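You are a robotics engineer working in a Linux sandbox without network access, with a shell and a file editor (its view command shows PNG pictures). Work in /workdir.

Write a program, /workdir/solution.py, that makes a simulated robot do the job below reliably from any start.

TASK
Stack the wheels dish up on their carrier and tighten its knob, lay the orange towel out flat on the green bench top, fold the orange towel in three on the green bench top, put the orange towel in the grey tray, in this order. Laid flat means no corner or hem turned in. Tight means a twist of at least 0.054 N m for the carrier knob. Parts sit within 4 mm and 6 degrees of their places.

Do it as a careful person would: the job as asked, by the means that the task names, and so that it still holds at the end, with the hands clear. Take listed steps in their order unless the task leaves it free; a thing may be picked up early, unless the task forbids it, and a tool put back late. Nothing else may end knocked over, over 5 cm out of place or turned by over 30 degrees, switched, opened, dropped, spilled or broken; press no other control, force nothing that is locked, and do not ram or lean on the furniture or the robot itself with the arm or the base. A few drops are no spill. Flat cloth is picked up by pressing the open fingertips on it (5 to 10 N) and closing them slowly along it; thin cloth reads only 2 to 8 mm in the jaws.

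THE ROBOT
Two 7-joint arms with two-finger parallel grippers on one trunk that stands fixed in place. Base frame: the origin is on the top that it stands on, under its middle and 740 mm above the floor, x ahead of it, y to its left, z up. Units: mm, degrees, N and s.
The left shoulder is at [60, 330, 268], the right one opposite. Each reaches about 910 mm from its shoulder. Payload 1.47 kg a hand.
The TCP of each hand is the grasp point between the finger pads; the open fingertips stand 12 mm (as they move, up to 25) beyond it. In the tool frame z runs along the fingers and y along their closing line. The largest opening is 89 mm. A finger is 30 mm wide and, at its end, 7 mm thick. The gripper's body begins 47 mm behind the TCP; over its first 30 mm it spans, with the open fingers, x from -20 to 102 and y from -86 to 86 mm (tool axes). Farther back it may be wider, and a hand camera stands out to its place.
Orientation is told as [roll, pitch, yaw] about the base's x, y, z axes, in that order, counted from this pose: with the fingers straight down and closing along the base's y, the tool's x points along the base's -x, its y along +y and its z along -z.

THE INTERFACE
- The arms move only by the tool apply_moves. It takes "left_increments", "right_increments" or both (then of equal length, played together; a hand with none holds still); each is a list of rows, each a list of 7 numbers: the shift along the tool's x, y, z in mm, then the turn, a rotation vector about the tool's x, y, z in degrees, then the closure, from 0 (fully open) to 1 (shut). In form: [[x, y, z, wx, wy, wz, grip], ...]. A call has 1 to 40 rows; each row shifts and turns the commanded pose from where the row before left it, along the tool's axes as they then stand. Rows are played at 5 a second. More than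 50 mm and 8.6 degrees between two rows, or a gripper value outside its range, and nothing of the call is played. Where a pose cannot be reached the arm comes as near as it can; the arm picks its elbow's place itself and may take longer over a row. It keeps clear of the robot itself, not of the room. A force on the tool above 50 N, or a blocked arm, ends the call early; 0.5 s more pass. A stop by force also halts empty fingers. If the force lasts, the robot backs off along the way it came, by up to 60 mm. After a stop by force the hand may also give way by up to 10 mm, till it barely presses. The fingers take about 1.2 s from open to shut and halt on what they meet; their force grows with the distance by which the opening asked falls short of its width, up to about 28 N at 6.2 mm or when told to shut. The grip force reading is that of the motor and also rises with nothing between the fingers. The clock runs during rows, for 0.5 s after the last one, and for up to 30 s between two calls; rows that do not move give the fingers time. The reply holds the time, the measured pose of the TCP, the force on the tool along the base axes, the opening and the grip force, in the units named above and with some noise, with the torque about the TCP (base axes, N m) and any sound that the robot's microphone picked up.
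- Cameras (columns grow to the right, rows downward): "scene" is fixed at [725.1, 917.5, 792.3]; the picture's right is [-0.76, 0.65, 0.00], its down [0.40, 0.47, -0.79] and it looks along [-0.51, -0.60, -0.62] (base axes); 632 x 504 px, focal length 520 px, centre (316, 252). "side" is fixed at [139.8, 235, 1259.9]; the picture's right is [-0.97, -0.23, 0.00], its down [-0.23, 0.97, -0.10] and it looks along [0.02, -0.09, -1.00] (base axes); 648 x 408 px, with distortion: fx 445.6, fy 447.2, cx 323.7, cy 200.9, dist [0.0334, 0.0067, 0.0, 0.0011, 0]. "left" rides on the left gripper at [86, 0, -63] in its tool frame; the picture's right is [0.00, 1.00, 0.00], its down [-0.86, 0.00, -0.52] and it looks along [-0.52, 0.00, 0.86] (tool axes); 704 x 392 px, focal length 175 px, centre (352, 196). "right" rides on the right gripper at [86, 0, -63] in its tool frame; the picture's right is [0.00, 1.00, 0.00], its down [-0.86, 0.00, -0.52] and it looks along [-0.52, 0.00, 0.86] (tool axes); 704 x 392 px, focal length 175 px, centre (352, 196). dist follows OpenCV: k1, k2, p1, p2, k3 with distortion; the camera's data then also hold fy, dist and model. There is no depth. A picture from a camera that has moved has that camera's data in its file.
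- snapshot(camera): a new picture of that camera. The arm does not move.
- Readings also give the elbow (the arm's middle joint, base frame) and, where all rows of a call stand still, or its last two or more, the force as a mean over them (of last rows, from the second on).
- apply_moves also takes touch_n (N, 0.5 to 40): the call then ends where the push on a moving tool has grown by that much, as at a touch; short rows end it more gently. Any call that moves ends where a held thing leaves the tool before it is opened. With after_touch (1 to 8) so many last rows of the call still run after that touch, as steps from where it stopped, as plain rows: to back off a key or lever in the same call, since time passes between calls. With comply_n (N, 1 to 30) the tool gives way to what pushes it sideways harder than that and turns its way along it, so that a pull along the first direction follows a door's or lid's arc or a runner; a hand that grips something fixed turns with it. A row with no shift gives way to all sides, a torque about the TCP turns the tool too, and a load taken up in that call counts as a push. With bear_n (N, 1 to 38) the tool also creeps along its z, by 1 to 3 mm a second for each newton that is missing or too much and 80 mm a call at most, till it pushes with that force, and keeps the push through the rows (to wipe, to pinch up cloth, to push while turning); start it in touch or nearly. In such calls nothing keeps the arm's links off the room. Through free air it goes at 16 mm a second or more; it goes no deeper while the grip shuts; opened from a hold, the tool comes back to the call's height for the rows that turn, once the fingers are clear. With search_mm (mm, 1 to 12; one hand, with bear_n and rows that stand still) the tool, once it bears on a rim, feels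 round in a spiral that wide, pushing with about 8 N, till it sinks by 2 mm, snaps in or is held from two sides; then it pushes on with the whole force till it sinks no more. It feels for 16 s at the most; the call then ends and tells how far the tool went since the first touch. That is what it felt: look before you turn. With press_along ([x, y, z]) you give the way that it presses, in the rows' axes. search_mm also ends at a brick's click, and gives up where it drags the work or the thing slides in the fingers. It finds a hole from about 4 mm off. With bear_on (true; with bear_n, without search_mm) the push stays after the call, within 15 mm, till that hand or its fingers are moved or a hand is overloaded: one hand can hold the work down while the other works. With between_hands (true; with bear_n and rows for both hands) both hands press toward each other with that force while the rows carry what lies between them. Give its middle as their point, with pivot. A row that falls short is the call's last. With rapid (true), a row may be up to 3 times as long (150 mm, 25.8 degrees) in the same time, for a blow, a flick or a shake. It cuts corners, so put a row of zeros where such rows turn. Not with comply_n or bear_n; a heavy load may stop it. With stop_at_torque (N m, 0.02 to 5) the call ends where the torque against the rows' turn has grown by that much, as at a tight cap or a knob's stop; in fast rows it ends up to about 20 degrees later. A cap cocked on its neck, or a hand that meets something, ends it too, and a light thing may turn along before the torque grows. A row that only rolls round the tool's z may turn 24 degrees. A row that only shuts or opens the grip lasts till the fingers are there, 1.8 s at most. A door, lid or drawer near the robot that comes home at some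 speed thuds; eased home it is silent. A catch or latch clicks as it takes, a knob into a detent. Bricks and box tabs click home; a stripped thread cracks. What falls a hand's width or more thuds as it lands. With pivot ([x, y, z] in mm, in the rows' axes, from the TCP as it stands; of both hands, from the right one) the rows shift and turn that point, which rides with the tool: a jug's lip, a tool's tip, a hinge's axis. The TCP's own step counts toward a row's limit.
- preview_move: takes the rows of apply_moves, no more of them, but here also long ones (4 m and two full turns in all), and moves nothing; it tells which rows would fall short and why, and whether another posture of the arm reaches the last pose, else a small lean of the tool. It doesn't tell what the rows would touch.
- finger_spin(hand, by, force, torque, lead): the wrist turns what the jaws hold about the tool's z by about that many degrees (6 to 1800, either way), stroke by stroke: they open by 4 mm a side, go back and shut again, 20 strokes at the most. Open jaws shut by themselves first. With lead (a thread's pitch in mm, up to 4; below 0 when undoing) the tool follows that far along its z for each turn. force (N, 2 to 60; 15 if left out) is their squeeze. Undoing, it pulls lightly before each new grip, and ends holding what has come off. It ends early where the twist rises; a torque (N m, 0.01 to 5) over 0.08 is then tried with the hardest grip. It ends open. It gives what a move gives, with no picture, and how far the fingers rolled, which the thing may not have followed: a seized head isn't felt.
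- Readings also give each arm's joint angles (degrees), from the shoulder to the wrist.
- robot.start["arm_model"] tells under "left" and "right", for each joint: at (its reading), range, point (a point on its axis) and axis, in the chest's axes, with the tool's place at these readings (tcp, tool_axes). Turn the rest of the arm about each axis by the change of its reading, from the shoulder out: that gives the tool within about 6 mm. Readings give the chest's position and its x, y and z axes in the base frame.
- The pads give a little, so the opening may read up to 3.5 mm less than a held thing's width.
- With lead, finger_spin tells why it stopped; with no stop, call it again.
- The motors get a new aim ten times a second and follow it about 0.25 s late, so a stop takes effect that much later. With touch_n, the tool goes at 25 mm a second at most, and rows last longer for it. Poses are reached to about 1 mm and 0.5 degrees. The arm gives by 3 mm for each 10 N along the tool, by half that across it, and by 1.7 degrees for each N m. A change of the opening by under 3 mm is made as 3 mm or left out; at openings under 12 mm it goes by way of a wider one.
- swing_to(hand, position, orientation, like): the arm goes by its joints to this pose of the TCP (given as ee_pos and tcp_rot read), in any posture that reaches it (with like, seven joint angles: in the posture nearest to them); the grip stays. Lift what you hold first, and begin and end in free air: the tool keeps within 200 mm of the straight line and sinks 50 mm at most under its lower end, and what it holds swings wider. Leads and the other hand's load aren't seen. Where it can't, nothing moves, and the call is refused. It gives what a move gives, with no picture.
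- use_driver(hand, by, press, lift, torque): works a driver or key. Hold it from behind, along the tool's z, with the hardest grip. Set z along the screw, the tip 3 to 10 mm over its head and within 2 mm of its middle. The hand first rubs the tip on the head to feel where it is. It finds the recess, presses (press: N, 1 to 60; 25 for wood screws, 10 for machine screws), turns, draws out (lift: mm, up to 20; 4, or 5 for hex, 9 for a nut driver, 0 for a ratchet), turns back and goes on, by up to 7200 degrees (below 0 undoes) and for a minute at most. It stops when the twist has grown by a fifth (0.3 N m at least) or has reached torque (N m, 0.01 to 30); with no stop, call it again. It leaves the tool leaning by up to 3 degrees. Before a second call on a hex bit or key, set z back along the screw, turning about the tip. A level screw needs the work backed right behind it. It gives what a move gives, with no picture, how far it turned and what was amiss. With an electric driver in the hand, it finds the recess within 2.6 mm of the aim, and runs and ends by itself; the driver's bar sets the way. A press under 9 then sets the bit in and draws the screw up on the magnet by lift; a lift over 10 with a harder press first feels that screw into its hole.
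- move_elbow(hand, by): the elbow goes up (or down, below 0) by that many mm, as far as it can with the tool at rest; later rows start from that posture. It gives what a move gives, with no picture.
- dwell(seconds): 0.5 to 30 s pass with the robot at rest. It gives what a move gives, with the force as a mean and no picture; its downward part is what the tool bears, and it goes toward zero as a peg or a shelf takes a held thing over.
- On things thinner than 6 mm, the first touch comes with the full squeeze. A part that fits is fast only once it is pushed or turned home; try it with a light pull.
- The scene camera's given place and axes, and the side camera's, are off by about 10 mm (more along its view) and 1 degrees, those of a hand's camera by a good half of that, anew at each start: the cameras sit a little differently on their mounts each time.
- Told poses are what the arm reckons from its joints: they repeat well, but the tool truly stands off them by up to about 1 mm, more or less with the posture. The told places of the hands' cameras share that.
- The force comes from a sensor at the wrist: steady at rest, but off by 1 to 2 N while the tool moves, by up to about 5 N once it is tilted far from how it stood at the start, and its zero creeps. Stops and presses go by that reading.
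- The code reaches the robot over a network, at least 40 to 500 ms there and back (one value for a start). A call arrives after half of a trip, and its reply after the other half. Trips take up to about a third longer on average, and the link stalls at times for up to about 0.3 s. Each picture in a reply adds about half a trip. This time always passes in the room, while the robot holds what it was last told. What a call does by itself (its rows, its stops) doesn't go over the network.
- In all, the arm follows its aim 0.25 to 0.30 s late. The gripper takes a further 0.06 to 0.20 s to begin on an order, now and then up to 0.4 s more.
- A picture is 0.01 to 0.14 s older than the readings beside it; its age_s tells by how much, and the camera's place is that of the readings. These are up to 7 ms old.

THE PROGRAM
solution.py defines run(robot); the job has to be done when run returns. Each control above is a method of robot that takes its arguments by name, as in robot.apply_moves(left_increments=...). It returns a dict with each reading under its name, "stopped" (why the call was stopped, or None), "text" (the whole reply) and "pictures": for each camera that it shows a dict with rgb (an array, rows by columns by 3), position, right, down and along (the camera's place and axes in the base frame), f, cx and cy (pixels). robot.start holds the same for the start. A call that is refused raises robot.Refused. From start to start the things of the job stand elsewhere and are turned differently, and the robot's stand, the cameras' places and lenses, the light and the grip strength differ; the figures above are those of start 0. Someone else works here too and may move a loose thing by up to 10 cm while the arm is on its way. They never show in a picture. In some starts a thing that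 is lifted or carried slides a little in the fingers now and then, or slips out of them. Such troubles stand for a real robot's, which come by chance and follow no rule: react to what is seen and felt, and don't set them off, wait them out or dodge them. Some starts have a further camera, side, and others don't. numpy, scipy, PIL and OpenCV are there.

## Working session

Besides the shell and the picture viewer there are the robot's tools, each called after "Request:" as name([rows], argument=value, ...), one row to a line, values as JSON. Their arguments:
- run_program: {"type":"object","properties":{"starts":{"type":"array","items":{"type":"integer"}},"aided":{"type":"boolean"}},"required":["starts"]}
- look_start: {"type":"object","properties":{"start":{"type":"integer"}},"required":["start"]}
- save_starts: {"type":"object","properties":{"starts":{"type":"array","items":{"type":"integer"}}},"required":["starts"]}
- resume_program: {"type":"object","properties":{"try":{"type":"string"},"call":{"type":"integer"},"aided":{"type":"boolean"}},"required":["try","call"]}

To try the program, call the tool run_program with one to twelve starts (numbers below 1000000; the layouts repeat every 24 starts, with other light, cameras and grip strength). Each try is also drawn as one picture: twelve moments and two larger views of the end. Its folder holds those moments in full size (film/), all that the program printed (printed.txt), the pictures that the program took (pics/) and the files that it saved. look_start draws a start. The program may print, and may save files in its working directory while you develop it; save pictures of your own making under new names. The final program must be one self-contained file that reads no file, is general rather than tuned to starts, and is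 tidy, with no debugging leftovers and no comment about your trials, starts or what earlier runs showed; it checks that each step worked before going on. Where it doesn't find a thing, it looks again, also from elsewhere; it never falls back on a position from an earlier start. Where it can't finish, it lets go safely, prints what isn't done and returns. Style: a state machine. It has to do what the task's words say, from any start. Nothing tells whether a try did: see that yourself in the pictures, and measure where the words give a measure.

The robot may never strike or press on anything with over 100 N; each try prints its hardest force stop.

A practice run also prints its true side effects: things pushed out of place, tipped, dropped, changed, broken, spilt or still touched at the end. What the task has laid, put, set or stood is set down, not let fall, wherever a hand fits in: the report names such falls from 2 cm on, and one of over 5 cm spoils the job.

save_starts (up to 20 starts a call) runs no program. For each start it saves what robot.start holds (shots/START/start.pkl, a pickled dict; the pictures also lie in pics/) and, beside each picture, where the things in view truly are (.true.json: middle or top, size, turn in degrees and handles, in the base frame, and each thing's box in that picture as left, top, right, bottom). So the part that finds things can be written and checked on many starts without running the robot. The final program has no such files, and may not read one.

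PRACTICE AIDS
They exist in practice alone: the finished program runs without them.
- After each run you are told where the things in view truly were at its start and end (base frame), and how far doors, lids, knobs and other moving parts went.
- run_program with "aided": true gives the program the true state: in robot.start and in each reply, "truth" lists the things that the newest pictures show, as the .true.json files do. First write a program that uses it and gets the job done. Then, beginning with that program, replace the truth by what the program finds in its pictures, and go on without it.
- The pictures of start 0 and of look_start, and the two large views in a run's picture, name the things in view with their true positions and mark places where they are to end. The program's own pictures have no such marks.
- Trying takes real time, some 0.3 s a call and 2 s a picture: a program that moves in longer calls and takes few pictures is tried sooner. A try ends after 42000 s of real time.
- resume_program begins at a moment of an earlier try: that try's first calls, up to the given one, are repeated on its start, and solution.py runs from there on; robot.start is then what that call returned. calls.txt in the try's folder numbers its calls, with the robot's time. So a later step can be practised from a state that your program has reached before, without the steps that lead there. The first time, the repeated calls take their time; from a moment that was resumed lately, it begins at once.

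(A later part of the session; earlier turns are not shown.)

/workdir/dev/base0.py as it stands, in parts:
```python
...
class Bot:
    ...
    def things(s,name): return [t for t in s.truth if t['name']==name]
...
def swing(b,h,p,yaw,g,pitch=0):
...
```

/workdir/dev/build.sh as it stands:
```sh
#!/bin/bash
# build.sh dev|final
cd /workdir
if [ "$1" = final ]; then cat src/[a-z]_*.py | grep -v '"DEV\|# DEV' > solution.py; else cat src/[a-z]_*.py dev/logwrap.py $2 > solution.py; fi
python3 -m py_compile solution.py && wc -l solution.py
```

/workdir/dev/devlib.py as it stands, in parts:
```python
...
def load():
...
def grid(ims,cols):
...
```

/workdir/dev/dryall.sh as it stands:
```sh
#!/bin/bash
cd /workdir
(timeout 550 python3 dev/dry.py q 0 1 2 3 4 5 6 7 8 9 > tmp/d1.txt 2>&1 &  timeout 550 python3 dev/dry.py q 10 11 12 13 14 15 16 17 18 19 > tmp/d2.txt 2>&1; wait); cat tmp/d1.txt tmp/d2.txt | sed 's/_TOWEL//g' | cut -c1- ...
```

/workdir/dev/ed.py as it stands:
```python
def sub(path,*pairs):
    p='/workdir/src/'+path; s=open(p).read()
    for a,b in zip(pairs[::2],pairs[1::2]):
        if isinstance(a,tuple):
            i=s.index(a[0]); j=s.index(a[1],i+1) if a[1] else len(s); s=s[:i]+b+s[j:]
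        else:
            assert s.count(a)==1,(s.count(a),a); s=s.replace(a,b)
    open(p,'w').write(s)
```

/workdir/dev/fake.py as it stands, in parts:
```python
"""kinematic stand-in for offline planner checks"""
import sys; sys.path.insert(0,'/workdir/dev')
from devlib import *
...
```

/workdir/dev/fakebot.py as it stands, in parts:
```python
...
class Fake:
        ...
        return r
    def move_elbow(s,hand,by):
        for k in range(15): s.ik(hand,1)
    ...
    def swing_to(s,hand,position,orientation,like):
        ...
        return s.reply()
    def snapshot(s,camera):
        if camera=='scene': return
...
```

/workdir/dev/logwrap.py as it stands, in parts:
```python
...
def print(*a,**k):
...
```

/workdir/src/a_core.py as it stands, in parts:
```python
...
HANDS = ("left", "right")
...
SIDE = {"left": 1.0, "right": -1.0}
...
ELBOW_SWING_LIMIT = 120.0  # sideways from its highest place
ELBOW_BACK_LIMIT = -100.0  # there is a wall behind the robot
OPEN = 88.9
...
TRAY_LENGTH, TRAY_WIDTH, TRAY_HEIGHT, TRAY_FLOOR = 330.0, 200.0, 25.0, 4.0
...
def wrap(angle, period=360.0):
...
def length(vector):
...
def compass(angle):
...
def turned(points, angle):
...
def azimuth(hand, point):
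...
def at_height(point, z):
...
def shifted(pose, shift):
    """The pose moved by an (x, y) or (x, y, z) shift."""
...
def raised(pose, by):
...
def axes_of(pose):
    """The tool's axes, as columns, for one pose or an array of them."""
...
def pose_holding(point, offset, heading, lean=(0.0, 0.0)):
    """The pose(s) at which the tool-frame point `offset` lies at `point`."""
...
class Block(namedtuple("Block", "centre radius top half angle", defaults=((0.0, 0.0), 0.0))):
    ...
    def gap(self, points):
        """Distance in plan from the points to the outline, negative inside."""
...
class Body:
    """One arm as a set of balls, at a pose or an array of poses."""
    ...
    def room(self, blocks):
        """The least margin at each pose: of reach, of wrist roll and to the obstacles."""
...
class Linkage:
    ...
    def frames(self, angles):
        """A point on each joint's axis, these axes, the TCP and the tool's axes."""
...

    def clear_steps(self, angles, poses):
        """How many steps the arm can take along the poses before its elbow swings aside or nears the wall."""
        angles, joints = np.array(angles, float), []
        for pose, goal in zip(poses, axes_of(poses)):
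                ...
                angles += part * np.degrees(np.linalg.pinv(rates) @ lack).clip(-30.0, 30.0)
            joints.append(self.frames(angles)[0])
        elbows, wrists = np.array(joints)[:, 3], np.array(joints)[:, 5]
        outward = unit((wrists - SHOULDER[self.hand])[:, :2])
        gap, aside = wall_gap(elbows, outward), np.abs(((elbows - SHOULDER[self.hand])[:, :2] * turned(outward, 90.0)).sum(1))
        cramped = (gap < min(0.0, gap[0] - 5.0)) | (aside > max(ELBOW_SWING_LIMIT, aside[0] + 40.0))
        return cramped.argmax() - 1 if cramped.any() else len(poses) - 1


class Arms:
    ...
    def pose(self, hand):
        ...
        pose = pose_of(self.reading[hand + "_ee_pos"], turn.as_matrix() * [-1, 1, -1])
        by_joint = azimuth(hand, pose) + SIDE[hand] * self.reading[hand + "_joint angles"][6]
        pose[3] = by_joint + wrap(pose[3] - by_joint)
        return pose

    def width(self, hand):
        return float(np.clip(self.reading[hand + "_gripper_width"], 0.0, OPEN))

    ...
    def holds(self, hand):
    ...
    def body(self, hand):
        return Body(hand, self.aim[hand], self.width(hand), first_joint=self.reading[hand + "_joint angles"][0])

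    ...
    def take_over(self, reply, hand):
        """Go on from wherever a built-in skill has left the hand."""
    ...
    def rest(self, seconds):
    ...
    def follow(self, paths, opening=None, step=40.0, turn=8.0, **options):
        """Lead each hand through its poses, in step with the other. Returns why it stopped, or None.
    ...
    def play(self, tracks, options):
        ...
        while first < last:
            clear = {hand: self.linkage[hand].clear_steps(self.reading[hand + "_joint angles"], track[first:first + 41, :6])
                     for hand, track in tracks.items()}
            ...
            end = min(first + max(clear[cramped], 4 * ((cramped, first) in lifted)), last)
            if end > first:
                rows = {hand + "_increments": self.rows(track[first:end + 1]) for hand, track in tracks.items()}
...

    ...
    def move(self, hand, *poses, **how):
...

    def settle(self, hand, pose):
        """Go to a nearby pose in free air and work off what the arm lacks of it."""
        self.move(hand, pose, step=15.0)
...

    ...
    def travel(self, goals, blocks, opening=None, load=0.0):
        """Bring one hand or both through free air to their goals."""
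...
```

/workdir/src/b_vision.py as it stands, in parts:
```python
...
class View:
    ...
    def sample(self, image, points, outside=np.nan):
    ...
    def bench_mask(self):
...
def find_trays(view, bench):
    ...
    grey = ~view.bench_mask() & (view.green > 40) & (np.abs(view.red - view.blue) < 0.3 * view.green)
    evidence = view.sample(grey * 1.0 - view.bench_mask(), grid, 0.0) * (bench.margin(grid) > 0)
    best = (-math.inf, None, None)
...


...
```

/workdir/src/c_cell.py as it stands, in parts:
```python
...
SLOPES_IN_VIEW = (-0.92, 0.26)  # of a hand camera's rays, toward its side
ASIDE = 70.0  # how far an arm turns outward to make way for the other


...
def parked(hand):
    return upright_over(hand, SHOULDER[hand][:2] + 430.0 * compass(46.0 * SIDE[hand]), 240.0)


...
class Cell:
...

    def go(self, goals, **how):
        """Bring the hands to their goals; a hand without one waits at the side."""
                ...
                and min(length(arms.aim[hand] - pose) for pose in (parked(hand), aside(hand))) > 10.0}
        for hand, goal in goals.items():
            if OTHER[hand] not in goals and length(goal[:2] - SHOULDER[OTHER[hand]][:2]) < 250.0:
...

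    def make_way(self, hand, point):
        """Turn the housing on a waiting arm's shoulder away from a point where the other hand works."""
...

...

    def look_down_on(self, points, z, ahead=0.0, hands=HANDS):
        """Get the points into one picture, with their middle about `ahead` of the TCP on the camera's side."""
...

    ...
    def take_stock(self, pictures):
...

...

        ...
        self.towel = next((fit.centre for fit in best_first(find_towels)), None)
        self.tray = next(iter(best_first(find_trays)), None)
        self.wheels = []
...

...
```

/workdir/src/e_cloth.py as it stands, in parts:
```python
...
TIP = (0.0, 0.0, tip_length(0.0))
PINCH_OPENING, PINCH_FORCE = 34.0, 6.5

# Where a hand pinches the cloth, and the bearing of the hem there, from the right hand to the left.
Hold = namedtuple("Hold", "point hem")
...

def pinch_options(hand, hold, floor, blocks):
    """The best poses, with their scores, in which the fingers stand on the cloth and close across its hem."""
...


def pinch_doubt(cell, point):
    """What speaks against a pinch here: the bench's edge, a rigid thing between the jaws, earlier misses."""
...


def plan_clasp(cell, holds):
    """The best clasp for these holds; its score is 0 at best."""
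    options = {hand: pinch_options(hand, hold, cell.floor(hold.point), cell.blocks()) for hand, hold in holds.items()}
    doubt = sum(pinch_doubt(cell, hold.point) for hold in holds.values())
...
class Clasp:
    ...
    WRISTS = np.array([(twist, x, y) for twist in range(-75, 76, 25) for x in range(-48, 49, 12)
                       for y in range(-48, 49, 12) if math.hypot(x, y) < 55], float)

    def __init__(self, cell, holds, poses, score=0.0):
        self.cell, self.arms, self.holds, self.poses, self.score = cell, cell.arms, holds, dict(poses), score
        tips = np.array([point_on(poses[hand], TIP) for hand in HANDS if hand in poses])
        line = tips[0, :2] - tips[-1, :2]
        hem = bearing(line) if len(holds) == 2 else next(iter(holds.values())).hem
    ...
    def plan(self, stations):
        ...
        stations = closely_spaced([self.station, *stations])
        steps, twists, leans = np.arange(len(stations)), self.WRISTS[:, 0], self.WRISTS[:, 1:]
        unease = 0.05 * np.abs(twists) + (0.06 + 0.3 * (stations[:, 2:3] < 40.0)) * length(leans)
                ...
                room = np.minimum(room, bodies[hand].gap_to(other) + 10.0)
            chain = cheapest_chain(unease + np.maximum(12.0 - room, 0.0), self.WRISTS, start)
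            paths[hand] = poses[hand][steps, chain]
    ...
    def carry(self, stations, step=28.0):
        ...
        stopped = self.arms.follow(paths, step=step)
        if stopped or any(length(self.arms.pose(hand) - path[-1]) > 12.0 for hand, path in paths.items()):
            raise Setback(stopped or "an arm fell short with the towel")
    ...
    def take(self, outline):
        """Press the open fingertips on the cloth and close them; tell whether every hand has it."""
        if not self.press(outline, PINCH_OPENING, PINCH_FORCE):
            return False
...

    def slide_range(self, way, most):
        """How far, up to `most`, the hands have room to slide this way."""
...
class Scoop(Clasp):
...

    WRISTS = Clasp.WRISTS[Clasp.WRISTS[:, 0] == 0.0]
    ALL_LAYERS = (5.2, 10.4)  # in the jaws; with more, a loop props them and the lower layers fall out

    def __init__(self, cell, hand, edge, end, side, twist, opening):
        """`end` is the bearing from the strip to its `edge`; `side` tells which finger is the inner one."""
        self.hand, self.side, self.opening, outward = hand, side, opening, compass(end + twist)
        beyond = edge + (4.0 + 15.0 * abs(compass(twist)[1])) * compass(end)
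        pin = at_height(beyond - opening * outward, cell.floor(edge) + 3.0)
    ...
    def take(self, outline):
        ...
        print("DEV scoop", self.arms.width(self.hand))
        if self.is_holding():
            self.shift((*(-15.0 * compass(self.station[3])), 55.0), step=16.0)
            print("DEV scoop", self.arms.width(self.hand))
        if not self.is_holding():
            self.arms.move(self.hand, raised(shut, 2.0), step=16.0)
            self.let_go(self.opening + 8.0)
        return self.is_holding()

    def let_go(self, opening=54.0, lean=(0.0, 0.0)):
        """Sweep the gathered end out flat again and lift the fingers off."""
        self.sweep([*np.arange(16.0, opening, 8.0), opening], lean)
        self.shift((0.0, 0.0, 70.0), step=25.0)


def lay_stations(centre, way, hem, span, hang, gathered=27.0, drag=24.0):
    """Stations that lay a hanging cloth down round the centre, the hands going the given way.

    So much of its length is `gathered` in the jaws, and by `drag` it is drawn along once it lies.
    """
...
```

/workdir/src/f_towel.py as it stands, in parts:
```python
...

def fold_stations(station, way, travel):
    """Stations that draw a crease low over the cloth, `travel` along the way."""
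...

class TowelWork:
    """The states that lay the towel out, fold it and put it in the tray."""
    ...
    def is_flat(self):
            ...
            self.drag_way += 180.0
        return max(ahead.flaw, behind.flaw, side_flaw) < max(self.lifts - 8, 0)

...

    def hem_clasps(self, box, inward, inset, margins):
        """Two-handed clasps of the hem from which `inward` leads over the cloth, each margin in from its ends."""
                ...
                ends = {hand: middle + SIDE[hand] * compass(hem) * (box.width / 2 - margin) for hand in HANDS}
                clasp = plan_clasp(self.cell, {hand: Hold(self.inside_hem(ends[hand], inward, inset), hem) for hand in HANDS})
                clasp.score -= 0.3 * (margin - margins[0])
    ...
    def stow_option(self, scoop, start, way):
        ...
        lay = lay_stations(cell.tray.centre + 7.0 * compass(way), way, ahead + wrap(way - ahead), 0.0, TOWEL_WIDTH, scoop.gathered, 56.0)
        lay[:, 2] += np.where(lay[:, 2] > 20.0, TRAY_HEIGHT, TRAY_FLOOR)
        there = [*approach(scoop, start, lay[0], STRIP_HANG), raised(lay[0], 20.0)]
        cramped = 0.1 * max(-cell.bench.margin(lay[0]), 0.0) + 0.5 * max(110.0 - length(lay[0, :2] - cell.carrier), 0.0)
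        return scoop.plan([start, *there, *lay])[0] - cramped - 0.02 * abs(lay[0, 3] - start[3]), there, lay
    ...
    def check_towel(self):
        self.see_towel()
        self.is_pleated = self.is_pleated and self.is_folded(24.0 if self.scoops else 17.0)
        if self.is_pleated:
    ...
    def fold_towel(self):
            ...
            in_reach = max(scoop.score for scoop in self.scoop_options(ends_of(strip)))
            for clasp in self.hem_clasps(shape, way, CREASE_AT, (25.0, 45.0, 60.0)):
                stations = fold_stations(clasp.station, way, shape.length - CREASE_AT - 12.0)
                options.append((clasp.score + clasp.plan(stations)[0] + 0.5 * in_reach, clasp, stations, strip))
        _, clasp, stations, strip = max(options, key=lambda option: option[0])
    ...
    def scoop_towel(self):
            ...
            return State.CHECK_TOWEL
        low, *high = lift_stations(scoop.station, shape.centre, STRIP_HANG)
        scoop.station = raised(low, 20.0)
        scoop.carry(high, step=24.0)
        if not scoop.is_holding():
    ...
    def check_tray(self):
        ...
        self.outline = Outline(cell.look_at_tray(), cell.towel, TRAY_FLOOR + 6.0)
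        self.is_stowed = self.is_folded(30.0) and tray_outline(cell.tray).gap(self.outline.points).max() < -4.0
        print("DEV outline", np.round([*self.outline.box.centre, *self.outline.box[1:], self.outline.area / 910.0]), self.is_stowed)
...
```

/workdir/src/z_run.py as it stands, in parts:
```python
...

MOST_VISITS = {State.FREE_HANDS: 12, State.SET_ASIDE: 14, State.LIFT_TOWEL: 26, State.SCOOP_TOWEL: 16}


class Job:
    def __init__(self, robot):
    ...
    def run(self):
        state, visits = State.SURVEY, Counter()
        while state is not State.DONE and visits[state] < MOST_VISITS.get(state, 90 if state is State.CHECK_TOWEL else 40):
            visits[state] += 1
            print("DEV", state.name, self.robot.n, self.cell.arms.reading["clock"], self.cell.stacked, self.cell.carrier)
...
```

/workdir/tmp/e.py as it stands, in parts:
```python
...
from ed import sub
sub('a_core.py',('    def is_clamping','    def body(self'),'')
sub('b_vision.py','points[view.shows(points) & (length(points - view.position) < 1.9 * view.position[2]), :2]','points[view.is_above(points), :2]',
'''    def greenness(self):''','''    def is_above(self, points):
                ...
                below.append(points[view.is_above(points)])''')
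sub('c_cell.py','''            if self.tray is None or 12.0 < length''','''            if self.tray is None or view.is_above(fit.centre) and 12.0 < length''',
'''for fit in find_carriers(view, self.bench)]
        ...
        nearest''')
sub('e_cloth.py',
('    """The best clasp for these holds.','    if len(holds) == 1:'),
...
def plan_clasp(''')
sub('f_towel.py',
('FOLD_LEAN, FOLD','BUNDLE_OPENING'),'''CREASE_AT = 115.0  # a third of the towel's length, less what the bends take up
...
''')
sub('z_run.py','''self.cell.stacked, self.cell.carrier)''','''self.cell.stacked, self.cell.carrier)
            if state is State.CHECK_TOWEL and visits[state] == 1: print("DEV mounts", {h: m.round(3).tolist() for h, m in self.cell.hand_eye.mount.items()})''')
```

```bash
cd /workdir; cp -r src tmp/src016; cat > tmp/e1.py <<'E'
import sys; sys.path.insert(0,'/workdir/dev')
from ed import sub
sub('a_core.py',
'''    def clear_steps(self, angles, poses):
        """How many steps the arm can take along the poses before its elbow swings aside or nears the wall."""
''','''    def clear_steps(self, angles, poses):
        """How many steps the arm can take along the poses: with its elbow at ease, and with it off the wall."""
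''',
'''        cramped = (gap < min(0.0, gap[0] - 5.0)) | (aside > max(ELBOW_SWING_LIMIT, aside[0] + 40.0))
        return cramped.argmax() - 1 if cramped.any() else len(poses) - 1
''','''        cramped = (gap < min(0.0, gap[0] - 5.0)) | (aside > max(ELBOW_SWING_LIMIT, aside[0] + 40.0))
        return [np.append(barred, True).argmax() - 1 for barred in (cramped, gap < min(-14.0, gap[0] - 2.0))]
''',
'''        by_joint = azimuth(hand, pose) + SIDE[hand] * self.reading[hand + "_joint angles"][6]
''','''        by_joint = azimuth(hand, pose) + SIDE[hand] * self.joints(hand)[6]
''',
'''    def width(self, hand):
''','''    def joints(self, hand):
        return self.reading[hand + "_joint angles"]

    def width(self, hand):
''',
'first_joint=self.reading[hand + "_joint angles"][0])','first_joint=self.joints(hand)[0])',
('            clear = {hand: self.linkage','            if end > first:'),
'''            clear = {hand: self.linkage[hand].clear_steps(self.joints(hand), track[first:first + 41, :6])
                     for hand, track in tracks.items()}
            cramped = min(clear, key=clear.get)
            end = first + clear[cramped][0]
            if (cramped, first) in lifted:
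                end = max(end, first + min(4, *(steps[1] for steps in clear.values())))
                if end == first:
                    return "there is no room for the elbow"
''',
'''    def settle(self, hand, pose):
''','''    def swing(self, hand, pose, first_joint):
        """Go to an upright pose by the joints, with the first one at about this angle."""
        orientation = Rotation.from_matrix(axes_of(pose) * [-1, 1, -1]).as_euler("xyz", degrees=True)
        like = np.array([first_joint, 0.0, -SIDE[hand] * azimuth(hand, pose) - first_joint, 117.0, 0.0, 63.0, 0.0])
        reply = self.robot.swing_to(hand=hand, position=pose[:3].tolist(), orientation=orientation.tolist(), like=like.tolist())
        self.take_over(reply, hand)

    def settle(self, hand, pose):
''')
sub('b_vision.py',
'view.sample(grey * 1.0 - view.bench_mask(), grid, 0.0)','view.sample(grey + 0.6 * view.towel_mask() - view.bench_mask(), grid, 0.0)')
sub('c_cell.py',
'''ASIDE = 70.0  # how far an arm turns outward to make way for the other
''','''PARKED, ASIDE = 46.0, 70.0  # how far an arm turns outward to wait, and to make way for the other
''',
'430.0 * compass(46.0 * SIDE[hand])','430.0 * compass(PARKED * SIDE[hand])',
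('    def go(self','        for hand, goal in goals.items():'),
'''    def is_waiting(self, hand):
        return min(length(self.arms.aim[hand] - pose) for pose in (parked(hand), aside(hand))) < 10.0

    def go(self, goals, **how):
        """Bring the hands to their goals; a hand without one waits at the side."""
        arms = self.arms
        self.unwind(goals)
        idle = {hand: parked(hand) for hand in HANDS if hand not in goals and not self.is_waiting(hand)}
''',
('    def make_way(self','    def look_down_on'),
'''    def unwind(self, hands):
        """Bring back to its plain posture an arm that has wound up about its upper link."""
        arms = self.arms
        wound = [hand for hand in hands if abs(arms.joints(hand)[2]) > (35.0 if self.is_waiting(hand) else 85.0)]
        if wound and not any(map(arms.holds, HANDS)):
            arms.travel({hand: parked(hand) for hand in HANDS if not self.is_waiting(hand)}, self.blocks())
            for hand in wound:
                print("DEV unwind", hand, round(arms.joints(hand)[2]))
                arms.swing(hand, parked(hand), -PARKED)

    def make_way(self, hand, point):
        """Turn the housing on a waiting arm's shoulder away from a point where the other hand works."""
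        toward = SIDE[hand] * azimuth(hand, point)
        first_joint = -90.0 - toward + (95.0 if toward > -30.0 else -95.0)
        if abs(self.arms.joints(hand)[0] - first_joint) > 25.0:
            self.arms.swing(hand, aside(hand), first_joint)

    def free_hands(self):
        """Set down whatever the hands hold, open them and draw them up clear of the things."""
        arms = self.arms
        arms.rest(1.0)
        lowered = {hand: [raised(arms.aim[hand], min(30.0 - arms.aim[hand][2], 0.0))] for hand in HANDS if arms.holds(hand)}
        if lowered:
            arms.follow(lowered, step=5.0, touch_n=5.0)
        for hand in HANDS:
            aim = arms.aim[hand]
            arms.move(hand, aim, raised(aim, np.clip(175.0 - aim[2], 0.0, 70.0)),
                      opening=min(arms.width(hand) + 24.0, OPEN), step=20.0)

''',
'self.tray = next(iter(best_first(find_trays)), None)','self.tray = next(iter(best_first(find_trays)), self.tray)')
sub('e_cloth.py',
('def pinch_options','def pinch_doubt'),
'''def pinch_options(hand, hold, floor, blocks, onward):
    """The best poses, with their scores, in which the fingers stand on the cloth and close across its hem.

    The hand is to have room there, above there, and after each of the `onward` shifts.
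    """
    side, twist, tilt = (grid.ravel() for grid in np.meshgrid(
        (0.0, 180.0), np.arange(-60.0, 61.0, 15.0), np.arange(-30.0, 31.0, 7.5)))
    ahead = azimuth(hand, hold.point)
    heading = ahead + wrap(hold.hem + 90.0 - 90.0 * SIDE[hand] + side + twist - ahead)
    edge = TIP + np.outer(np.sign(tilt), (9.0, 0.0, 0.0))
    poses = pose_holding(at_height(hold.point, floor), edge, heading, compass(heading) * tilt[:, None])
    rooms = Body(hand, np.stack([poses, raised(poses, 60.0), *(shifted(poses, by) for by in onward)]), PINCH_OPENING).room(blocks)
    scores = (np.minimum(rooms[:2].min(0) - 15.0, 0.0) + 10.0 * np.minimum(rooms[:2].min(0) - 3.0, 0.0)
              + 0.5 * np.minimum(rooms.min(0), 0.0) - 0.2 * np.abs(twist) - 0.4 * np.abs(tilt) - side / 45.0)
    best = np.argsort(-scores)[:30]
    return poses[best], scores[best]


''',
'def plan_clasp(cell, holds):','def plan_clasp(cell, holds, onward=()):',
'cell.floor(hold.point), cell.blocks()) for hand','cell.floor(hold.point), cell.blocks(), onward) for hand',
'''for y in range(-48, 49, 12) if math.hypot(x, y) < 55], float)
''','''for y in range(-48, 49, 12) if math.hypot(x, y) < 55], float)
    UNTWISTED = WRISTS[WRISTS[:, 0] == 0.0]
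''',
'''        self.cell, self.arms, self.holds, self.poses, self.score = cell, cell.arms, holds, dict(poses), score
''','''        self.cell, self.arms, self.holds, self.poses, self.score = cell, cell.arms, holds, dict(poses), score
        self.wrists = self.WRISTS  # the twists and leans to choose from while carrying
''',
'np.arange(len(stations)), self.WRISTS[:, 0], self.WRISTS[:, 1:]','np.arange(len(stations)), self.wrists[:, 0], self.wrists[:, 1:]',
'np.maximum(12.0 - room, 0.0), self.WRISTS, start)','np.maximum(12.0 - room, 0.0), self.wrists, start)',
'path[-1]) > 12.0 for hand','path[-1]) > 22.0 for hand',
('''        if not self.press(outline, PINCH_OPENING, PINCH_FORCE):''','    def slide_range'),
'''        misses = self.cell.missed_pinches
        self.cell.missed_pinches = misses + [hold.point for hold in self.holds.values()]
        if not self.press(outline, PINCH_OPENING, PINCH_FORCE):
            return False
        self.shift(*[(0.0, 0.0)] * 5, opening=[*np.linspace(PINCH_OPENING, 14.0, 4)[1:], 0.0, 0.0])
        print("DEV widths", [self.arms.width(hand) for hand in self.holds])
        self.cell.missed_pinches = misses + [hold.point for hand, hold in self.holds.items() if not self.arms.holds(hand)]
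        if not self.is_holding():
            self.let_go()
        return self.is_holding()

''',
'''    WRISTS = Clasp.WRISTS[Clasp.WRISTS[:, 0] == 0.0]
    ALL_LAYERS = (5.2, 10.4)''','''    WRISTS = Clasp.UNTWISTED
    ALL_LAYERS = (5.2, 8.7)''',
'''        self.hand, self.side, self.opening, outward = hand, side, opening, compass(end + twist)
''','''        self.hand, self.edge, self.side, self.opening, outward = hand, edge, side, opening, compass(end + twist)
''',
('''        if self.is_holding():
            self.shift((*(-15.0''','    def let_go(self, opening=54.0'),
'''        if self.is_holding():
            self.shift((*(-SCOOP_TRIAL[0] * compass(self.station[3])), SCOOP_TRIAL[1]), step=16.0)
            print("DEV scoop", self.arms.width(self.hand))
        if self.is_holding() and not self.left_a_layer():
            return True
        self.arms.move(self.hand, raised(shut, 2.0), step=16.0)
        self.let_go(self.opening + 8.0)
        return False

    def left_a_layer(self):
        """Whether cloth still lies on the bench where the lifted end was."""
        view = self.cell.look(self.hand)
        places = self.edge + turned(level_grid((-14.0, -40.0), (-5.0, 41.0), 4.0, 0.0).reshape(-1, 3)[:, :2], self.station[3])
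        points = np.column_stack([places, np.full(len(places), self.cell.floor(self.edge))])
        print("DEV left", view.sample(view.towel_mask(), points, 0.0).mean().round(2), self.cell.robot.n)
        return view.sample(view.towel_mask(), points, 0.0).mean() > 0.8

''',
'''PINCH_OPENING, PINCH_FORCE = 34.0, 6.5
''','''PINCH_OPENING, PINCH_FORCE = 34.0, 6.5
SCOOP_TRIAL = (25.0, 65.0)  # how far a scooped end is drawn back and up, to see that it all comes along
''')
sub('f_towel.py',
('def fold_stations','class TowelWork'),
'''def fold_shifts(way, travel):
    """Shifts that carry a crease `travel` along the way, high enough to lift the trailing layer off the rest."""
    return [np.array([*(compass(way) * run), z]) for run, z in (
        (5.0, 25.0), (50.0, 60.0), (110.0, 92.0), (travel - 74.0, 80.0), (travel - 39.0, 57.0), (travel - 12.0, 27.0), (travel, 8.0))]


''',
'< max(self.lifts - 8, 0)','< 3.0 * (self.drags > 1) + max(self.lifts - 12, 0)',
'def hem_clasps(self, box, inward, inset, margins):','def hem_clasps(self, box, inward, inset, margins, onward=()):',
'inward, inset), hem) for hand in HANDS})','inward, inset), hem) for hand in HANDS}, onward)',
'''            for clasp in self.hem_clasps(shape, way, CREASE_AT, (25.0, 45.0, 60.0)):
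                stations = fold_stations(clasp.station, way, shape.length - CREASE_AT - 12.0)
''','''            shifts = fold_shifts(way, shape.length - CREASE_AT - 12.0)
            for clasp in self.hem_clasps(shape, way, CREASE_AT, (25.0, 45.0, 60.0), shifts[2::2]):
                clasp.wrists, stations = Clasp.UNTWISTED, [shifted(clasp.station, by) for by in shifts]
''',
'self.is_folded(24.0 if self.scoops else 17.0)','self.is_folded(36.0 if self.scoops else 28.0)',
'''        lay[:, 2] += np.where(lay[:, 2] > 20.0, TRAY_HEIGHT, TRAY_FLOOR)
''','''        lay[:, 2] += np.where(lay[:, 2] > 20.0, TRAY_HEIGHT, TRAY_FLOOR)
        lay = np.insert(lay, -1, raised(lay[-1], 9.0), axis=0)
''',
'''        low, *high = lift_stations(scoop.station, shape.centre, STRIP_HANG)
        scoop.station = raised(low, 20.0)
''','''        high = lift_stations(scoop.station, shape.centre, STRIP_HANG)[1:]
        scoop.station = shifted(scoop.station, (*(-SCOOP_TRIAL[0] * compass(scoop.station[3])), SCOOP_TRIAL[1]))
''',
'self.is_folded(30.0) and tray_outline(cell.tray).gap(self.outline.points).max() < -4.0','self.is_folded(36.0) and tray_outline(cell.tray).gap(self.outline.points).max() < 1.0')
sub('z_run.py',
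('MOST_VISITS','class Job'),
'''TIME_LIMIT = 2400.0  # s; then the robot gives up
MOST_VISITS = {State.FREE_HANDS: 12, State.SET_ASIDE: 14, State.LIFT_TOWEL: 26, State.SCOOP_TOWEL: 24, State.CHECK_TOWEL: 100}
TIME_LIMIT = 760.0  # DEV


''',
'''        while state is not State.DONE and visits[state] < MOST_VISITS.get(state, 90 if state is State.CHECK_TOWEL else 40):
''','''        while (state is not State.DONE and visits[state] < MOST_VISITS.get(state, 40)
               and (self.cell.arms.reading["clock"] < TIME_LIMIT or any(map(self.cell.arms.holds, HANDS)))):
''')
E
python3 tmp/e1.py && sed -i 's/    def move_elbow(s,hand,by):/    def dwell(s,seconds): return s.reply()\n    def move_elbow(s,hand,by):/' dev/fakebot.py && dev/build.sh dev && sed -n '/def take(self, outline)/,/def left_a_layer/p' src/e_cloth.py | tail -22; cat dev/fake.py | head -30
```

```text
2133 solution.py
        self.arms.move(self.hand, *poses, opening=openings)

    def is_holding(self):
        return self.arms.holds(self.hand) and self.ALL_LAYERS[0] < self.arms.width(self.hand) < self.ALL_LAYERS[1]

    def take(self, outline):
        """Scoop the end up and lift it a little; put it back unless all its layers come along."""
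        if not self.press(outline, self.opening, 7.0):
            return False
        self.sweep([*np.arange(self.opening - 4.0, 13.0, -4.0), 0.0, 0.0])
        shut = self.poses[self.hand] = self.arms.aim[self.hand]
        print("DEV scoop", self.arms.width(self.hand))
        if self.is_holding():
            self.shift((*(-SCOOP_TRIAL[0] * compass(self.station[3])), SCOOP_TRIAL[1]), step=16.0)
            print("DEV scoop", self.arms.width(self.hand))
        if self.is_holding() and not self.left_a_layer():
            return True
        self.arms.move(self.hand, raised(shut, 2.0), step=16.0)
        self.let_go(self.opening + 8.0)
        return False

    def left_a_layer(self):
"""kinematic stand-in for offline planner checks"""
import sys; sys.path.insert(0,'/workdir/dev')
from devlib import *
S=load()
def truth_cell(s):
    d=pickle.load(open(f'/workdir/shots/{s}/start.pkl','rb')); L=layout(s)
    class R: start=d; Refused=RuntimeError; n=0
    c=S.Cell(R)
    T=lambda n:[t for t in L if t['name']==n and 'centre' in t]
    P=lambda t:np.array(t['centre'][:2])
    c.wheels=[P(t) for t in T('dish wheel')]; c.knob=P(T('carrier knob')[0]); c.carrier=P(T('wheel carrier')[0]); c.towel=P(T('orange towel')[0])
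    t=T('grey tray')[0]; c.tray=S.Fit(P(t),S.wrap(t['yaw']+90,180),0,1)
    b=[t for t in L if t['name']=='green bench top'][0]; y=b['top'][1]
    B=S.Bench.__new__(S.Bench); B.corners=np.array([[535,y-645],[535,y+645],[-175,y+645],[-175,y-645.]]); B.inward=S.turned(S.unit(np.roll(B.corners,-1,0)-B.corners),90.); B.low,B.high=B.corners.min(0),B.corners.max(0); c.bench=B
    c.truth=L
    return c
```

```bash
cd /workdir; sed -i 's/^    def snapshot(s,camera):/    def snapshot(s,camera):\n        if s.state=="SCOOP_TOWEL" and s.w[camera]<5: keep,s.poly=s.poly,s.poly*0.01; r=s.snap(camera); s.poly=keep; return r\n        return s.snap(camera)\n    def snap(s,camera):/' dev/fakebot.py; dev/dryall.sh
```

```text
Traceback (most recent call last):
  File "/workdir/dev/dry.py", line 11, in <module>
    F.poly=S.Outline(S.View(pic(V[str(st)])),c.towel).points if str(st) in V else np.array([t for t in c.truth if 'towel' in t['name']][0]['corners'])[:,:2]
                            ~~~^^^^^^^^^^^^
  File "/workdir/dev/devlib.py", line 9, in pic
    d=json.load(open(f[:-4]+'.json')); d={k:(np.array(v) if isinstance(v,list) else v) for k,v in d.items()}; d['rgb']=cv2.imread(f)[:,:,::-1].copy(); return d
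                ~~~~^^^^^^^^^^^^^^^^
FileNotFoundError: [Errno 2] No such file or directory: 'runs/005_start0/pics/177_left.json'
Traceback (most recent call last):
  File "/workdir/dev/dry.py", line 11, in <module>
    F.poly=S.Outline(S.View(pic(V[str(st)])),c.towel).points if str(st) in V else np.array([t for t in c.truth if 'towel' in t['name']][0]['corners'])[:,:2]
                            ~~~^^^^^^^^^^^^
  File "/workdir/dev/devlib.py", line 9, in pic
    d=json.load(open(f[:-4]+'.json')); d={k:(np.array(v) if isinstance(v,list) else v) for k,v in d.items()}; d['rgb']=cv2.imread(f)[:,:,::-1].copy(); return d
                ~~~~^^^^^^^^^^^^^^^^
FileNotFoundError: [Errno 2] No such file or directory: 'runs/005_start10/pics/188_right.json'
```

```bash
cd /workdir; echo '{}' > tmp/towelviews.json; dev/dryall.sh
```

```text
0 DONE 10 calls 67 elbows 4 t 127 cpu 12 0.0 same -5.6 D45/-7 F10/0/204 -0.1 Sleft -80 0 [ -2. 207.] 0.0 -0.1 -0.1 {'swing SMOOTH', 'swing FOLD'}
1 DONE 10 calls 80 elbows 11 t 137 cpu 11 -1.3 same -3.2 D15/-10 F-40/-4/203 0.0 Sright 50 0 [-1.  8.] 0.0 -0.1 0.0 {'swing SMOOTH', 'swing CHECK'}
2 DONE 10 calls 80 elbows 10 t 143 cpu 14 -3.5 same -1.5 D35/-8 F220/-10/211 -2.1 Sright -50 0 [ -3. 161.] 0.0 -0.1 0.0 {'swing SMOOTH', 'swing CHECK'}
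3 DONE 10 calls 69 elbows 4 t 144 cpu 14 -1.3 same -1.1 D45/-3 F75/0/203 -0.8 Sright 165 0 [ -0. 159.] 0.0 0.0 0.0 {'swing SMOOTH'}
4 DONE 9 calls 69 elbows 10 t 125 cpu 12 -3.8 same -3.4 D5/-14 F35/-19/213 -1.8 Sright 125 0 [ -3. 185.] 0.0 0.0 -4.1 {'swing CHECK', 'swing SCOOP'}
5 DONE 10 calls 80 elbows 10 t 136 cpu 12 -1.1 same -1.9 D30/-3 F230/-10/213 -2.1 Sleft -40 0 [ -1. -12.] 0.0 -0.1 -0.1 {'swing SMOOTH', 'swing SCOOP'}
6 DONE 10 calls 86 elbows 13 t 158 cpu 13 -2.5 same -1.4 D45/0 F220/-13/213 -2.6 Sright -50 0 [ -2. 194.] 0.0 0.0 0.0 {'swing CHECK'}
7 DONE 10 calls 63 elbows 3 t 122 cpu 11 -0.8 same -3.6 D35/0 F0/0/204 0.0 Sright -90 0 [ -1. 206.] 0.0 0.0 0.0 {'swing LIFT'}
8 DONE 10 calls 63 elbows 3 t 120 cpu 10 -0.1 same -4.3 D35/0 F0/0/204 0.0 Sright 90 0 [ -3. 172.] 0.0 0.0 -0.9 {'swing SMOOTH', 'right joint4 STOW', 'swing LIFT'}
9 DONE 10 calls 65 elbows 4 t 128 cpu 11 -1.6 same -3.7 D35/0 F0/0/203 0.0 Sright 90 0 [ -2. 167.] 0.0 0.0 -0.9 {'right joint4 STOW', 'swing LIFT'}
10 DONE 10 calls 71 elbows 5 t 152 cpu 13 -1.2 same -3.5 D45/0 F220/-10/211 -3.0 Sright -50 0 [ -2. 201.] 0.0 0.0 0.0 {'left joint7 LAY', 'swing LIFT', 'swing SMOOTH', 'swing CHECK'}
11 DONE 10 calls 82 elbows 12 t 149 cpu 11 -2.2 same -16.0 D45/0 F-35/-13/211 -1.2 Sright 55 0 [ -2. -22.] 0.0 -0.1 0.0 {'swing FOLD', 'swing CHECK'}
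12 LIFT there is no clear way for the arm
WHY {'left': array([358.7, 639.3, 240. ,  46. ,   0. ,   0. ]), 'right': array([ 358.7, -639.3,  240. ,  -46. ,    0. ,    0. ])} {'left': array([ 263.8, -367.5,   85.8,  -15.8,  -14.4,    4.1]), 'right': array([ 444. , -370.9,   84.3,    0. ,    0. ,    0. ])
left [142. 157. 157. 153. 148. 144. 140. 136. 132. 128. 123. 117. 105.  93.  81.  69.  56.  43.  30.  17.] [406. 399. 393. 388. 385. 383. 382. 382. 384. 387. 391. 397. 373. 324. 272. 216. 155.  92.  29. -31.]
right [142. 145. 150. 130. 117. 111. 112.] [414. 407. 401. 396. 393. 391. 390.]
12 LIFT 1 calls 5 elbows 0 t 7 cpu 2  {'swing LIFT'}
13 DONE 10 calls 82 elbows 10 t 137 cpu 12 -2.9 same -2.0 D35/0 F-40/-10/213 -0.9 Sright 50 0 [ -1. -11.] 0.0 -0.2 -0.3 {'swing SMOOTH', 'swing SCOOP', 'swing CHECK'}
14 DONE 10 calls 86 elbows 12 t 146 cpu 12 -1.0 same -3.5 D15/-6 F-45/-4/204 0.0 Sright 45 0 [ -2. -27.] 0.0 -0.3 0.0 {'right joint3 STOW', 'swing SMOOTH', 'right joint1 CHECK_TRAY', 'swing CHECK_TRAY', 'right joint3 CHECK_TRAY', 'right joint1 STOW', 'swing CH
15 DONE 10 calls 74 elbows 6 t 138 cpu 12 -1.9 same -0.5 D40/-6 F0/0/203 0.0 Sright -90 0 [ -2. 196.] 0.0 0.0 0.0 {'swing FOLD', 'swing LIFT', 'swing SMOOTH'}
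16 DONE 9 calls 59 elbows 3 t 121 cpu 10 -0.2 same -5.1 D10/0 F180/-6/213 -2.3 Sleft -90 0 [ -4. 184.] 0.0 -0.8 -2.5 {'swing CHECK_TRAY', 'swing LIFT', 'swing FOLD', 'swing SCOOP', 'swing CHECK'}
17 DONE 10 calls 74 elbows 6 t 132 cpu 11 0.0 same -4.3 D45/-3 F185/-1/204 -1.4 Sleft 95 0 [ -3. 186.] 0.0 -0.4 -0.4 {'swing SCOOP', 'swing FOLD', 'swing LIFT', 'swing SMOOTH'}
18 DONE 10 calls 76 elbows 9 t 122 cpu 10 0.0 same -3.9 D45/-16 F5/-13/212 -0.5 Sleft 95 0 [ -2. 184.] 0.0 0.0 0.0 {'swing SCOOP', 'swing SMOOTH'}
19 DONE 10 calls 86 elbows 12 t 149 cpu 11 -1.6 same -10.6 D45/0 F-35/-19/211 -1.8 Sright 55 0 [-1.  5.] 0.0 -0.1 0.0 {'swing SMOOTH', 'swing CHECK'}
```

```bash
cd /workdir; cat > tmp/xx.py <<'E'
import __main__ as M
if not hasattr(M.Fake,'_o'):
    M.Fake._o=M.Fake.reply
    def reply(s,stop=None):
        if s.state in('SCOOP_TOWEL','STOW_TOWEL'): M.print(s.state[:5],s.p['right'].round(),s.q['right'].round())
        return s._o(stop)
    M.Fake.reply=reply; M.print=__import__('builtins').print
E
X=tmp/xx.py python3 dev/dry.py q 14 8 | cut -c1-200; python3 -c "
import pickle;d=pickle.load(open('/workdir/shots/0/start.pkl','rb'));print(d['arm_model']['right']['range'])"
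```

```text
SCOOP [ 302. -621.  260.] [-82. -21.  28. 130.  10.  69.  51.]
SCOOP [473.  77.  83.] [  4.  47.  53.  93. -41.  65.  95.]
SCOOP [473.  77.  23.] [  6.  52.  49.  94. -46.  60.  97.]
SCOOP [463.  57.  27.] [  6.  51.  49.  95. -44.  64.  96.]
SCOOP [446.  39.  92.] [ -1.  41.  56. 101. -38.  67.  94.]
SCOOP [389.   6. 274.] [-46.  14.  98. 110. -14.  72.  82.]
STOW_ [363. -43. 287.] [-68.  26. 122. 119. -22.  77.  94.]
STOW_ [363. -43. 287.] [-102.   14.  148.  120.   -8.   73.   82.]
STOW_ [ 316. -159.  289.] [-112.   39.  154.  137.  -16.   79.   99.]
STOW_ [ 316. -159.  289.] [-141.   34.  176.  137.   -2.   77.   85.]
STOW_ [ 303. -424.  289.] [-162.   38.  153.  135.  -17.   93.   77.]
STOW_ [ 303. -424.  289.] [-192.   33.  176.  135.   -5.   89.   62.]
STOW_ [ 258. -507.  289.] [-199.   40.  166.  139.  -12.   85.   55.]
STOW_ [ 258. -507.  289.] [-216.   38.  178.  139.   -5.   84.   47.]
STOW_ [ 206. -561.  290.] [-222.   42.  168.  141.   -8.   80.   40.]
STOW_ [ 206. -561.  290.] [-236.   41.  179.  142.   -1.   80.   33.]
STOW_ [ 113. -524.  297.] [-243.   58.  173.  148.   -6.   90.   31.]
STOW_ [ 383. -662.   31.] [-232.  -19.  186.  130.   -4.   31.   54.]
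STOW_ [ 408. -665.   26.] [-228.  -23.  185.  123.   -7.   37.   59.]
STOW_ [ 408. -665.   96.] [-229.  -15.  186.  121.   -5.   47.   57.]
14 DONE 10 calls 86 elbows 12 t 146 cpu 12 -1.0 same -3.5 D15/-6 F-45/-4/204 0.0 Sright 45 0 [ -2. -27.] 0.0 -0.3 0.0 {'right joint3 CHECK_TRAY', 'swing SMOOTH_TOWEL', 'swing CHECK_TOWEL', 'right join
SCOOP [ 357. -369.  260.] [-11. -35.   3. 143.   2.  72.  81.]
SCOOP [433. 110.  83.] [ 28.  34.  27.  98. -22.  55.  45.]
SCOOP [433. 110.  23.] [ 29.  40.  25.  99. -26.  48.  47.]
SCOOP [441.  88.  27.] [ 30.  39.  23.  99. -28.  52.  48.]
SCOOP [441.  63.  92.] [ 26.  29.  26. 104. -23.  56.  43.]
SCOOP [424.  -0. 274.] [ 11.   3.  32. 106.  -2.  71.  24.]
STOW_ [ 542. -395.  297.] [ -10.    1.    2.  104.   -0.   75. -110.]
STOW_ [ 248. -353.   30.] [ -10.  -21.    4.  175.    1.   38. -108.]
STOW_ [ 223. -359.   31.] [ -11.  -33.    2.  182.    1.   39. -112.]
STOW_ [ 223. -359.   54.] [ -11.  -41.    2.  181.    1.   48. -112.]
STOW_ [ 223. -359.   54.] [ -10.  -41.    0.  181.   -1.   48. -111.]
8 DONE 10 calls 63 elbows 3 t 120 cpu 11 -0.1 same -4.3 D35/0 F0/0/204 0.0 Sright 90 0 [ -3. 172.] 0.0 0.0 -0.9 {'swing SMOOTH_TOWEL', 'right joint4 STOW_TOWEL', 'swing LIFT_TOWEL'}
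[[-175.0, 175.0], [-116.0, 118.0], [-175.0, 175.0], [-3.0, 181.0], [-175.0, 175.0], [-95.0, 178.0], [-175.0, 175.0]]
```

```bash
cd /workdir; cat > tmp/e2.py <<'E'
import sys; sys.path.insert(0,'/workdir/dev')
from ed import sub
sub('a_core.py',
'angles, joints = np.array(angles, float), []','angles, joints, twists = np.array(angles, float), [], []',
'''            joints.append(self.frames(angles)[0])
''','''            joints.append(self.frames(angles)[0])
            twists.append(abs(angles[2]))
''',
'''        return [np.append(barred''','''        if twists[0] < WOUND_UP < max(twists):
            cramped[1:] |= np.array(twists[1:]) > 0.6 * WOUND_UP
        return [np.append(barred''',
'''ELBOW_BACK_LIMIT =''','''WOUND_UP = 80.0  # twist of the upper arm beyond which raising the elbow no longer undoes it
ELBOW_BACK_LIMIT =''')
sub('c_cell.py','if self.is_waiting(hand) else 85.0)','if self.is_waiting(hand) else WOUND_UP)','(35.0 if self','(45.0 if self')
E
python3 tmp/e2.py && dev/build.sh dev && dev/dryall.sh | cut -c1-230 | grep -v "^left\|^right\|^WHY"
```

```text
2137 solution.py
0 DONE 10 calls 63 elbows 3 t 122 cpu 12 0.0 same -5.6 D45/-7 F10/0/204 -0.1 Sleft -80 0 [ -2. 207.] 0.0 -0.1 -0.1 {'swing FOLD'}
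1 DONE 10 calls 78 elbows 11 t 133 cpu 12 -1.3 same -3.2 D15/-10 F-40/-4/203 0.0 Sright 50 0 [-1.  8.] 0.0 -0.1 0.0 {'swing CHECK'}
2 DONE 10 calls 75 elbows 9 t 140 cpu 14 -3.5 same -1.5 D35/-8 F220/-10/211 -2.1 Sright -50 0 [ -3. 161.] 0.0 -0.1 0.0 {'swing CHECK'}
3 DONE 10 calls 69 elbows 4 t 144 cpu 14 -1.3 same -1.1 D45/-3 F75/0/203 -0.8 Sright 165 0 [ -0. 159.] 0.0 0.0 0.0 {'swing SMOOTH'}
4 DONE 9 calls 69 elbows 10 t 125 cpu 12 -3.8 same -3.4 D5/-14 F35/-19/213 -1.8 Sright 125 0 [ -3. 185.] 0.0 0.0 -4.1 {'swing CHECK', 'swing SCOOP'}
5 DONE 10 calls 80 elbows 10 t 136 cpu 13 -1.1 same -1.9 D30/-3 F230/-10/213 -2.1 Sleft -40 0 [ -1. -12.] 0.0 -0.1 -0.1 {'swing SMOOTH', 'swing SCOOP'}
6 DONE 10 calls 83 elbows 12 t 157 cpu 14 -2.5 same -1.4 D45/0 F220/-13/213 -2.6 Sright -50 0 [ -2. 194.] 0.0 0.0 0.0 {'swing CHECK'}
7 DONE 10 calls 63 elbows 3 t 122 cpu 12 -0.8 same -3.6 D35/0 F0/0/204 0.0 Sright -90 0 [ -1. 206.] 0.0 0.0 0.0 {'swing LIFT'}
8 DONE 10 calls 63 elbows 3 t 120 cpu 12 -0.1 same -4.3 D35/0 F0/0/204 0.0 Sright 90 0 [ -3. 172.] 0.0 0.0 -0.9 {'swing SMOOTH', 'right joint4 STOW', 'swing LIFT'}
9 DONE 10 calls 65 elbows 5 t 127 cpu 12 -1.6 same -3.7 D35/0 F0/0/203 0.0 Sright 90 0 [ -2. 167.] 0.0 0.0 -0.9 {'right joint4 STOW', 'swing LIFT'}
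10 DONE 10 calls 71 elbows 5 t 152 cpu 13 -1.2 same -3.5 D45/0 F220/-10/211 -3.0 Sright -50 0 [ -2. 201.] 0.0 0.0 0.0 {'left joint7 LAY', 'swing SMOOTH', 'swing LIFT', 'swing CHECK'}
11 DONE 10 calls 77 elbows 10 t 141 cpu 11 -2.2 same -16.0 D45/0 F-35/-13/211 -1.2 Sright 55 0 [ -2. -22.] 0.0 -0.1 0.0 {'swing SCOOP', 'swing CHECK'}
12 LIFT there is no clear way for the arm
12 LIFT 1 calls 3 elbows 0 t 6 cpu 2  
13 DONE 10 calls 82 elbows 10 t 137 cpu 11 -2.9 same -2.0 D35/0 F-40/-10/213 -0.9 Sright 50 0 [ -1. -11.] 0.0 -0.2 -0.3 {'swing SCOOP', 'swing SMOOTH', 'swing CHECK'}
14 DONE 10 calls 77 elbows 10 t 138 cpu 12 -1.0 same -3.5 D15/-6 F-45/-4/204 0.0 Sright 45 0 [ -2. -27.] 0.0 -0.3 0.0 {'swing CHECK'}
15 DONE 10 calls 73 elbows 6 t 137 cpu 12 -1.9 same -0.5 D40/-6 F0/0/203 0.0 Sright -90 0 [ -2. 196.] 0.0 0.0 0.0 {'swing FOLD', 'swing SMOOTH', 'swing LIFT'}
16 DONE 9 calls 54 elbows 3 t 112 cpu 11 -0.2 same -5.1 D10/0 F180/-6/213 -2.3 Sleft -90 0 [ -4. 184.] 0.0 -0.8 -2.5 {'swing SCOOP', 'swing CHECK_TRAY', 'swing LIFT'}
17 DONE 10 calls 74 elbows 6 t 132 cpu 11 0.0 same -4.3 D45/-3 F185/-1/204 -1.4 Sleft 95 0 [ -3. 186.] 0.0 -0.4 -0.4 {'swing SCOOP', 'swing FOLD', 'swing SMOOTH', 'swing LIFT'}
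18 DONE 10 calls 77 elbows 10 t 122 cpu 11 0.0 same -3.9 D45/-16 F5/-13/212 -0.5 Sleft 95 0 [ -2. 184.] 0.0 0.0 0.0 {'swing SCOOP', 'swing SMOOTH'}
19 DONE 10 calls 85 elbows 11 t 153 cpu 12 -1.6 same -10.6 D45/0 F-35/-19/211 -1.8 Sright 55 0 [-1.  5.] 0.0 -0.1 0.0 {'swing FOLD', 'swing CHECK'}
```

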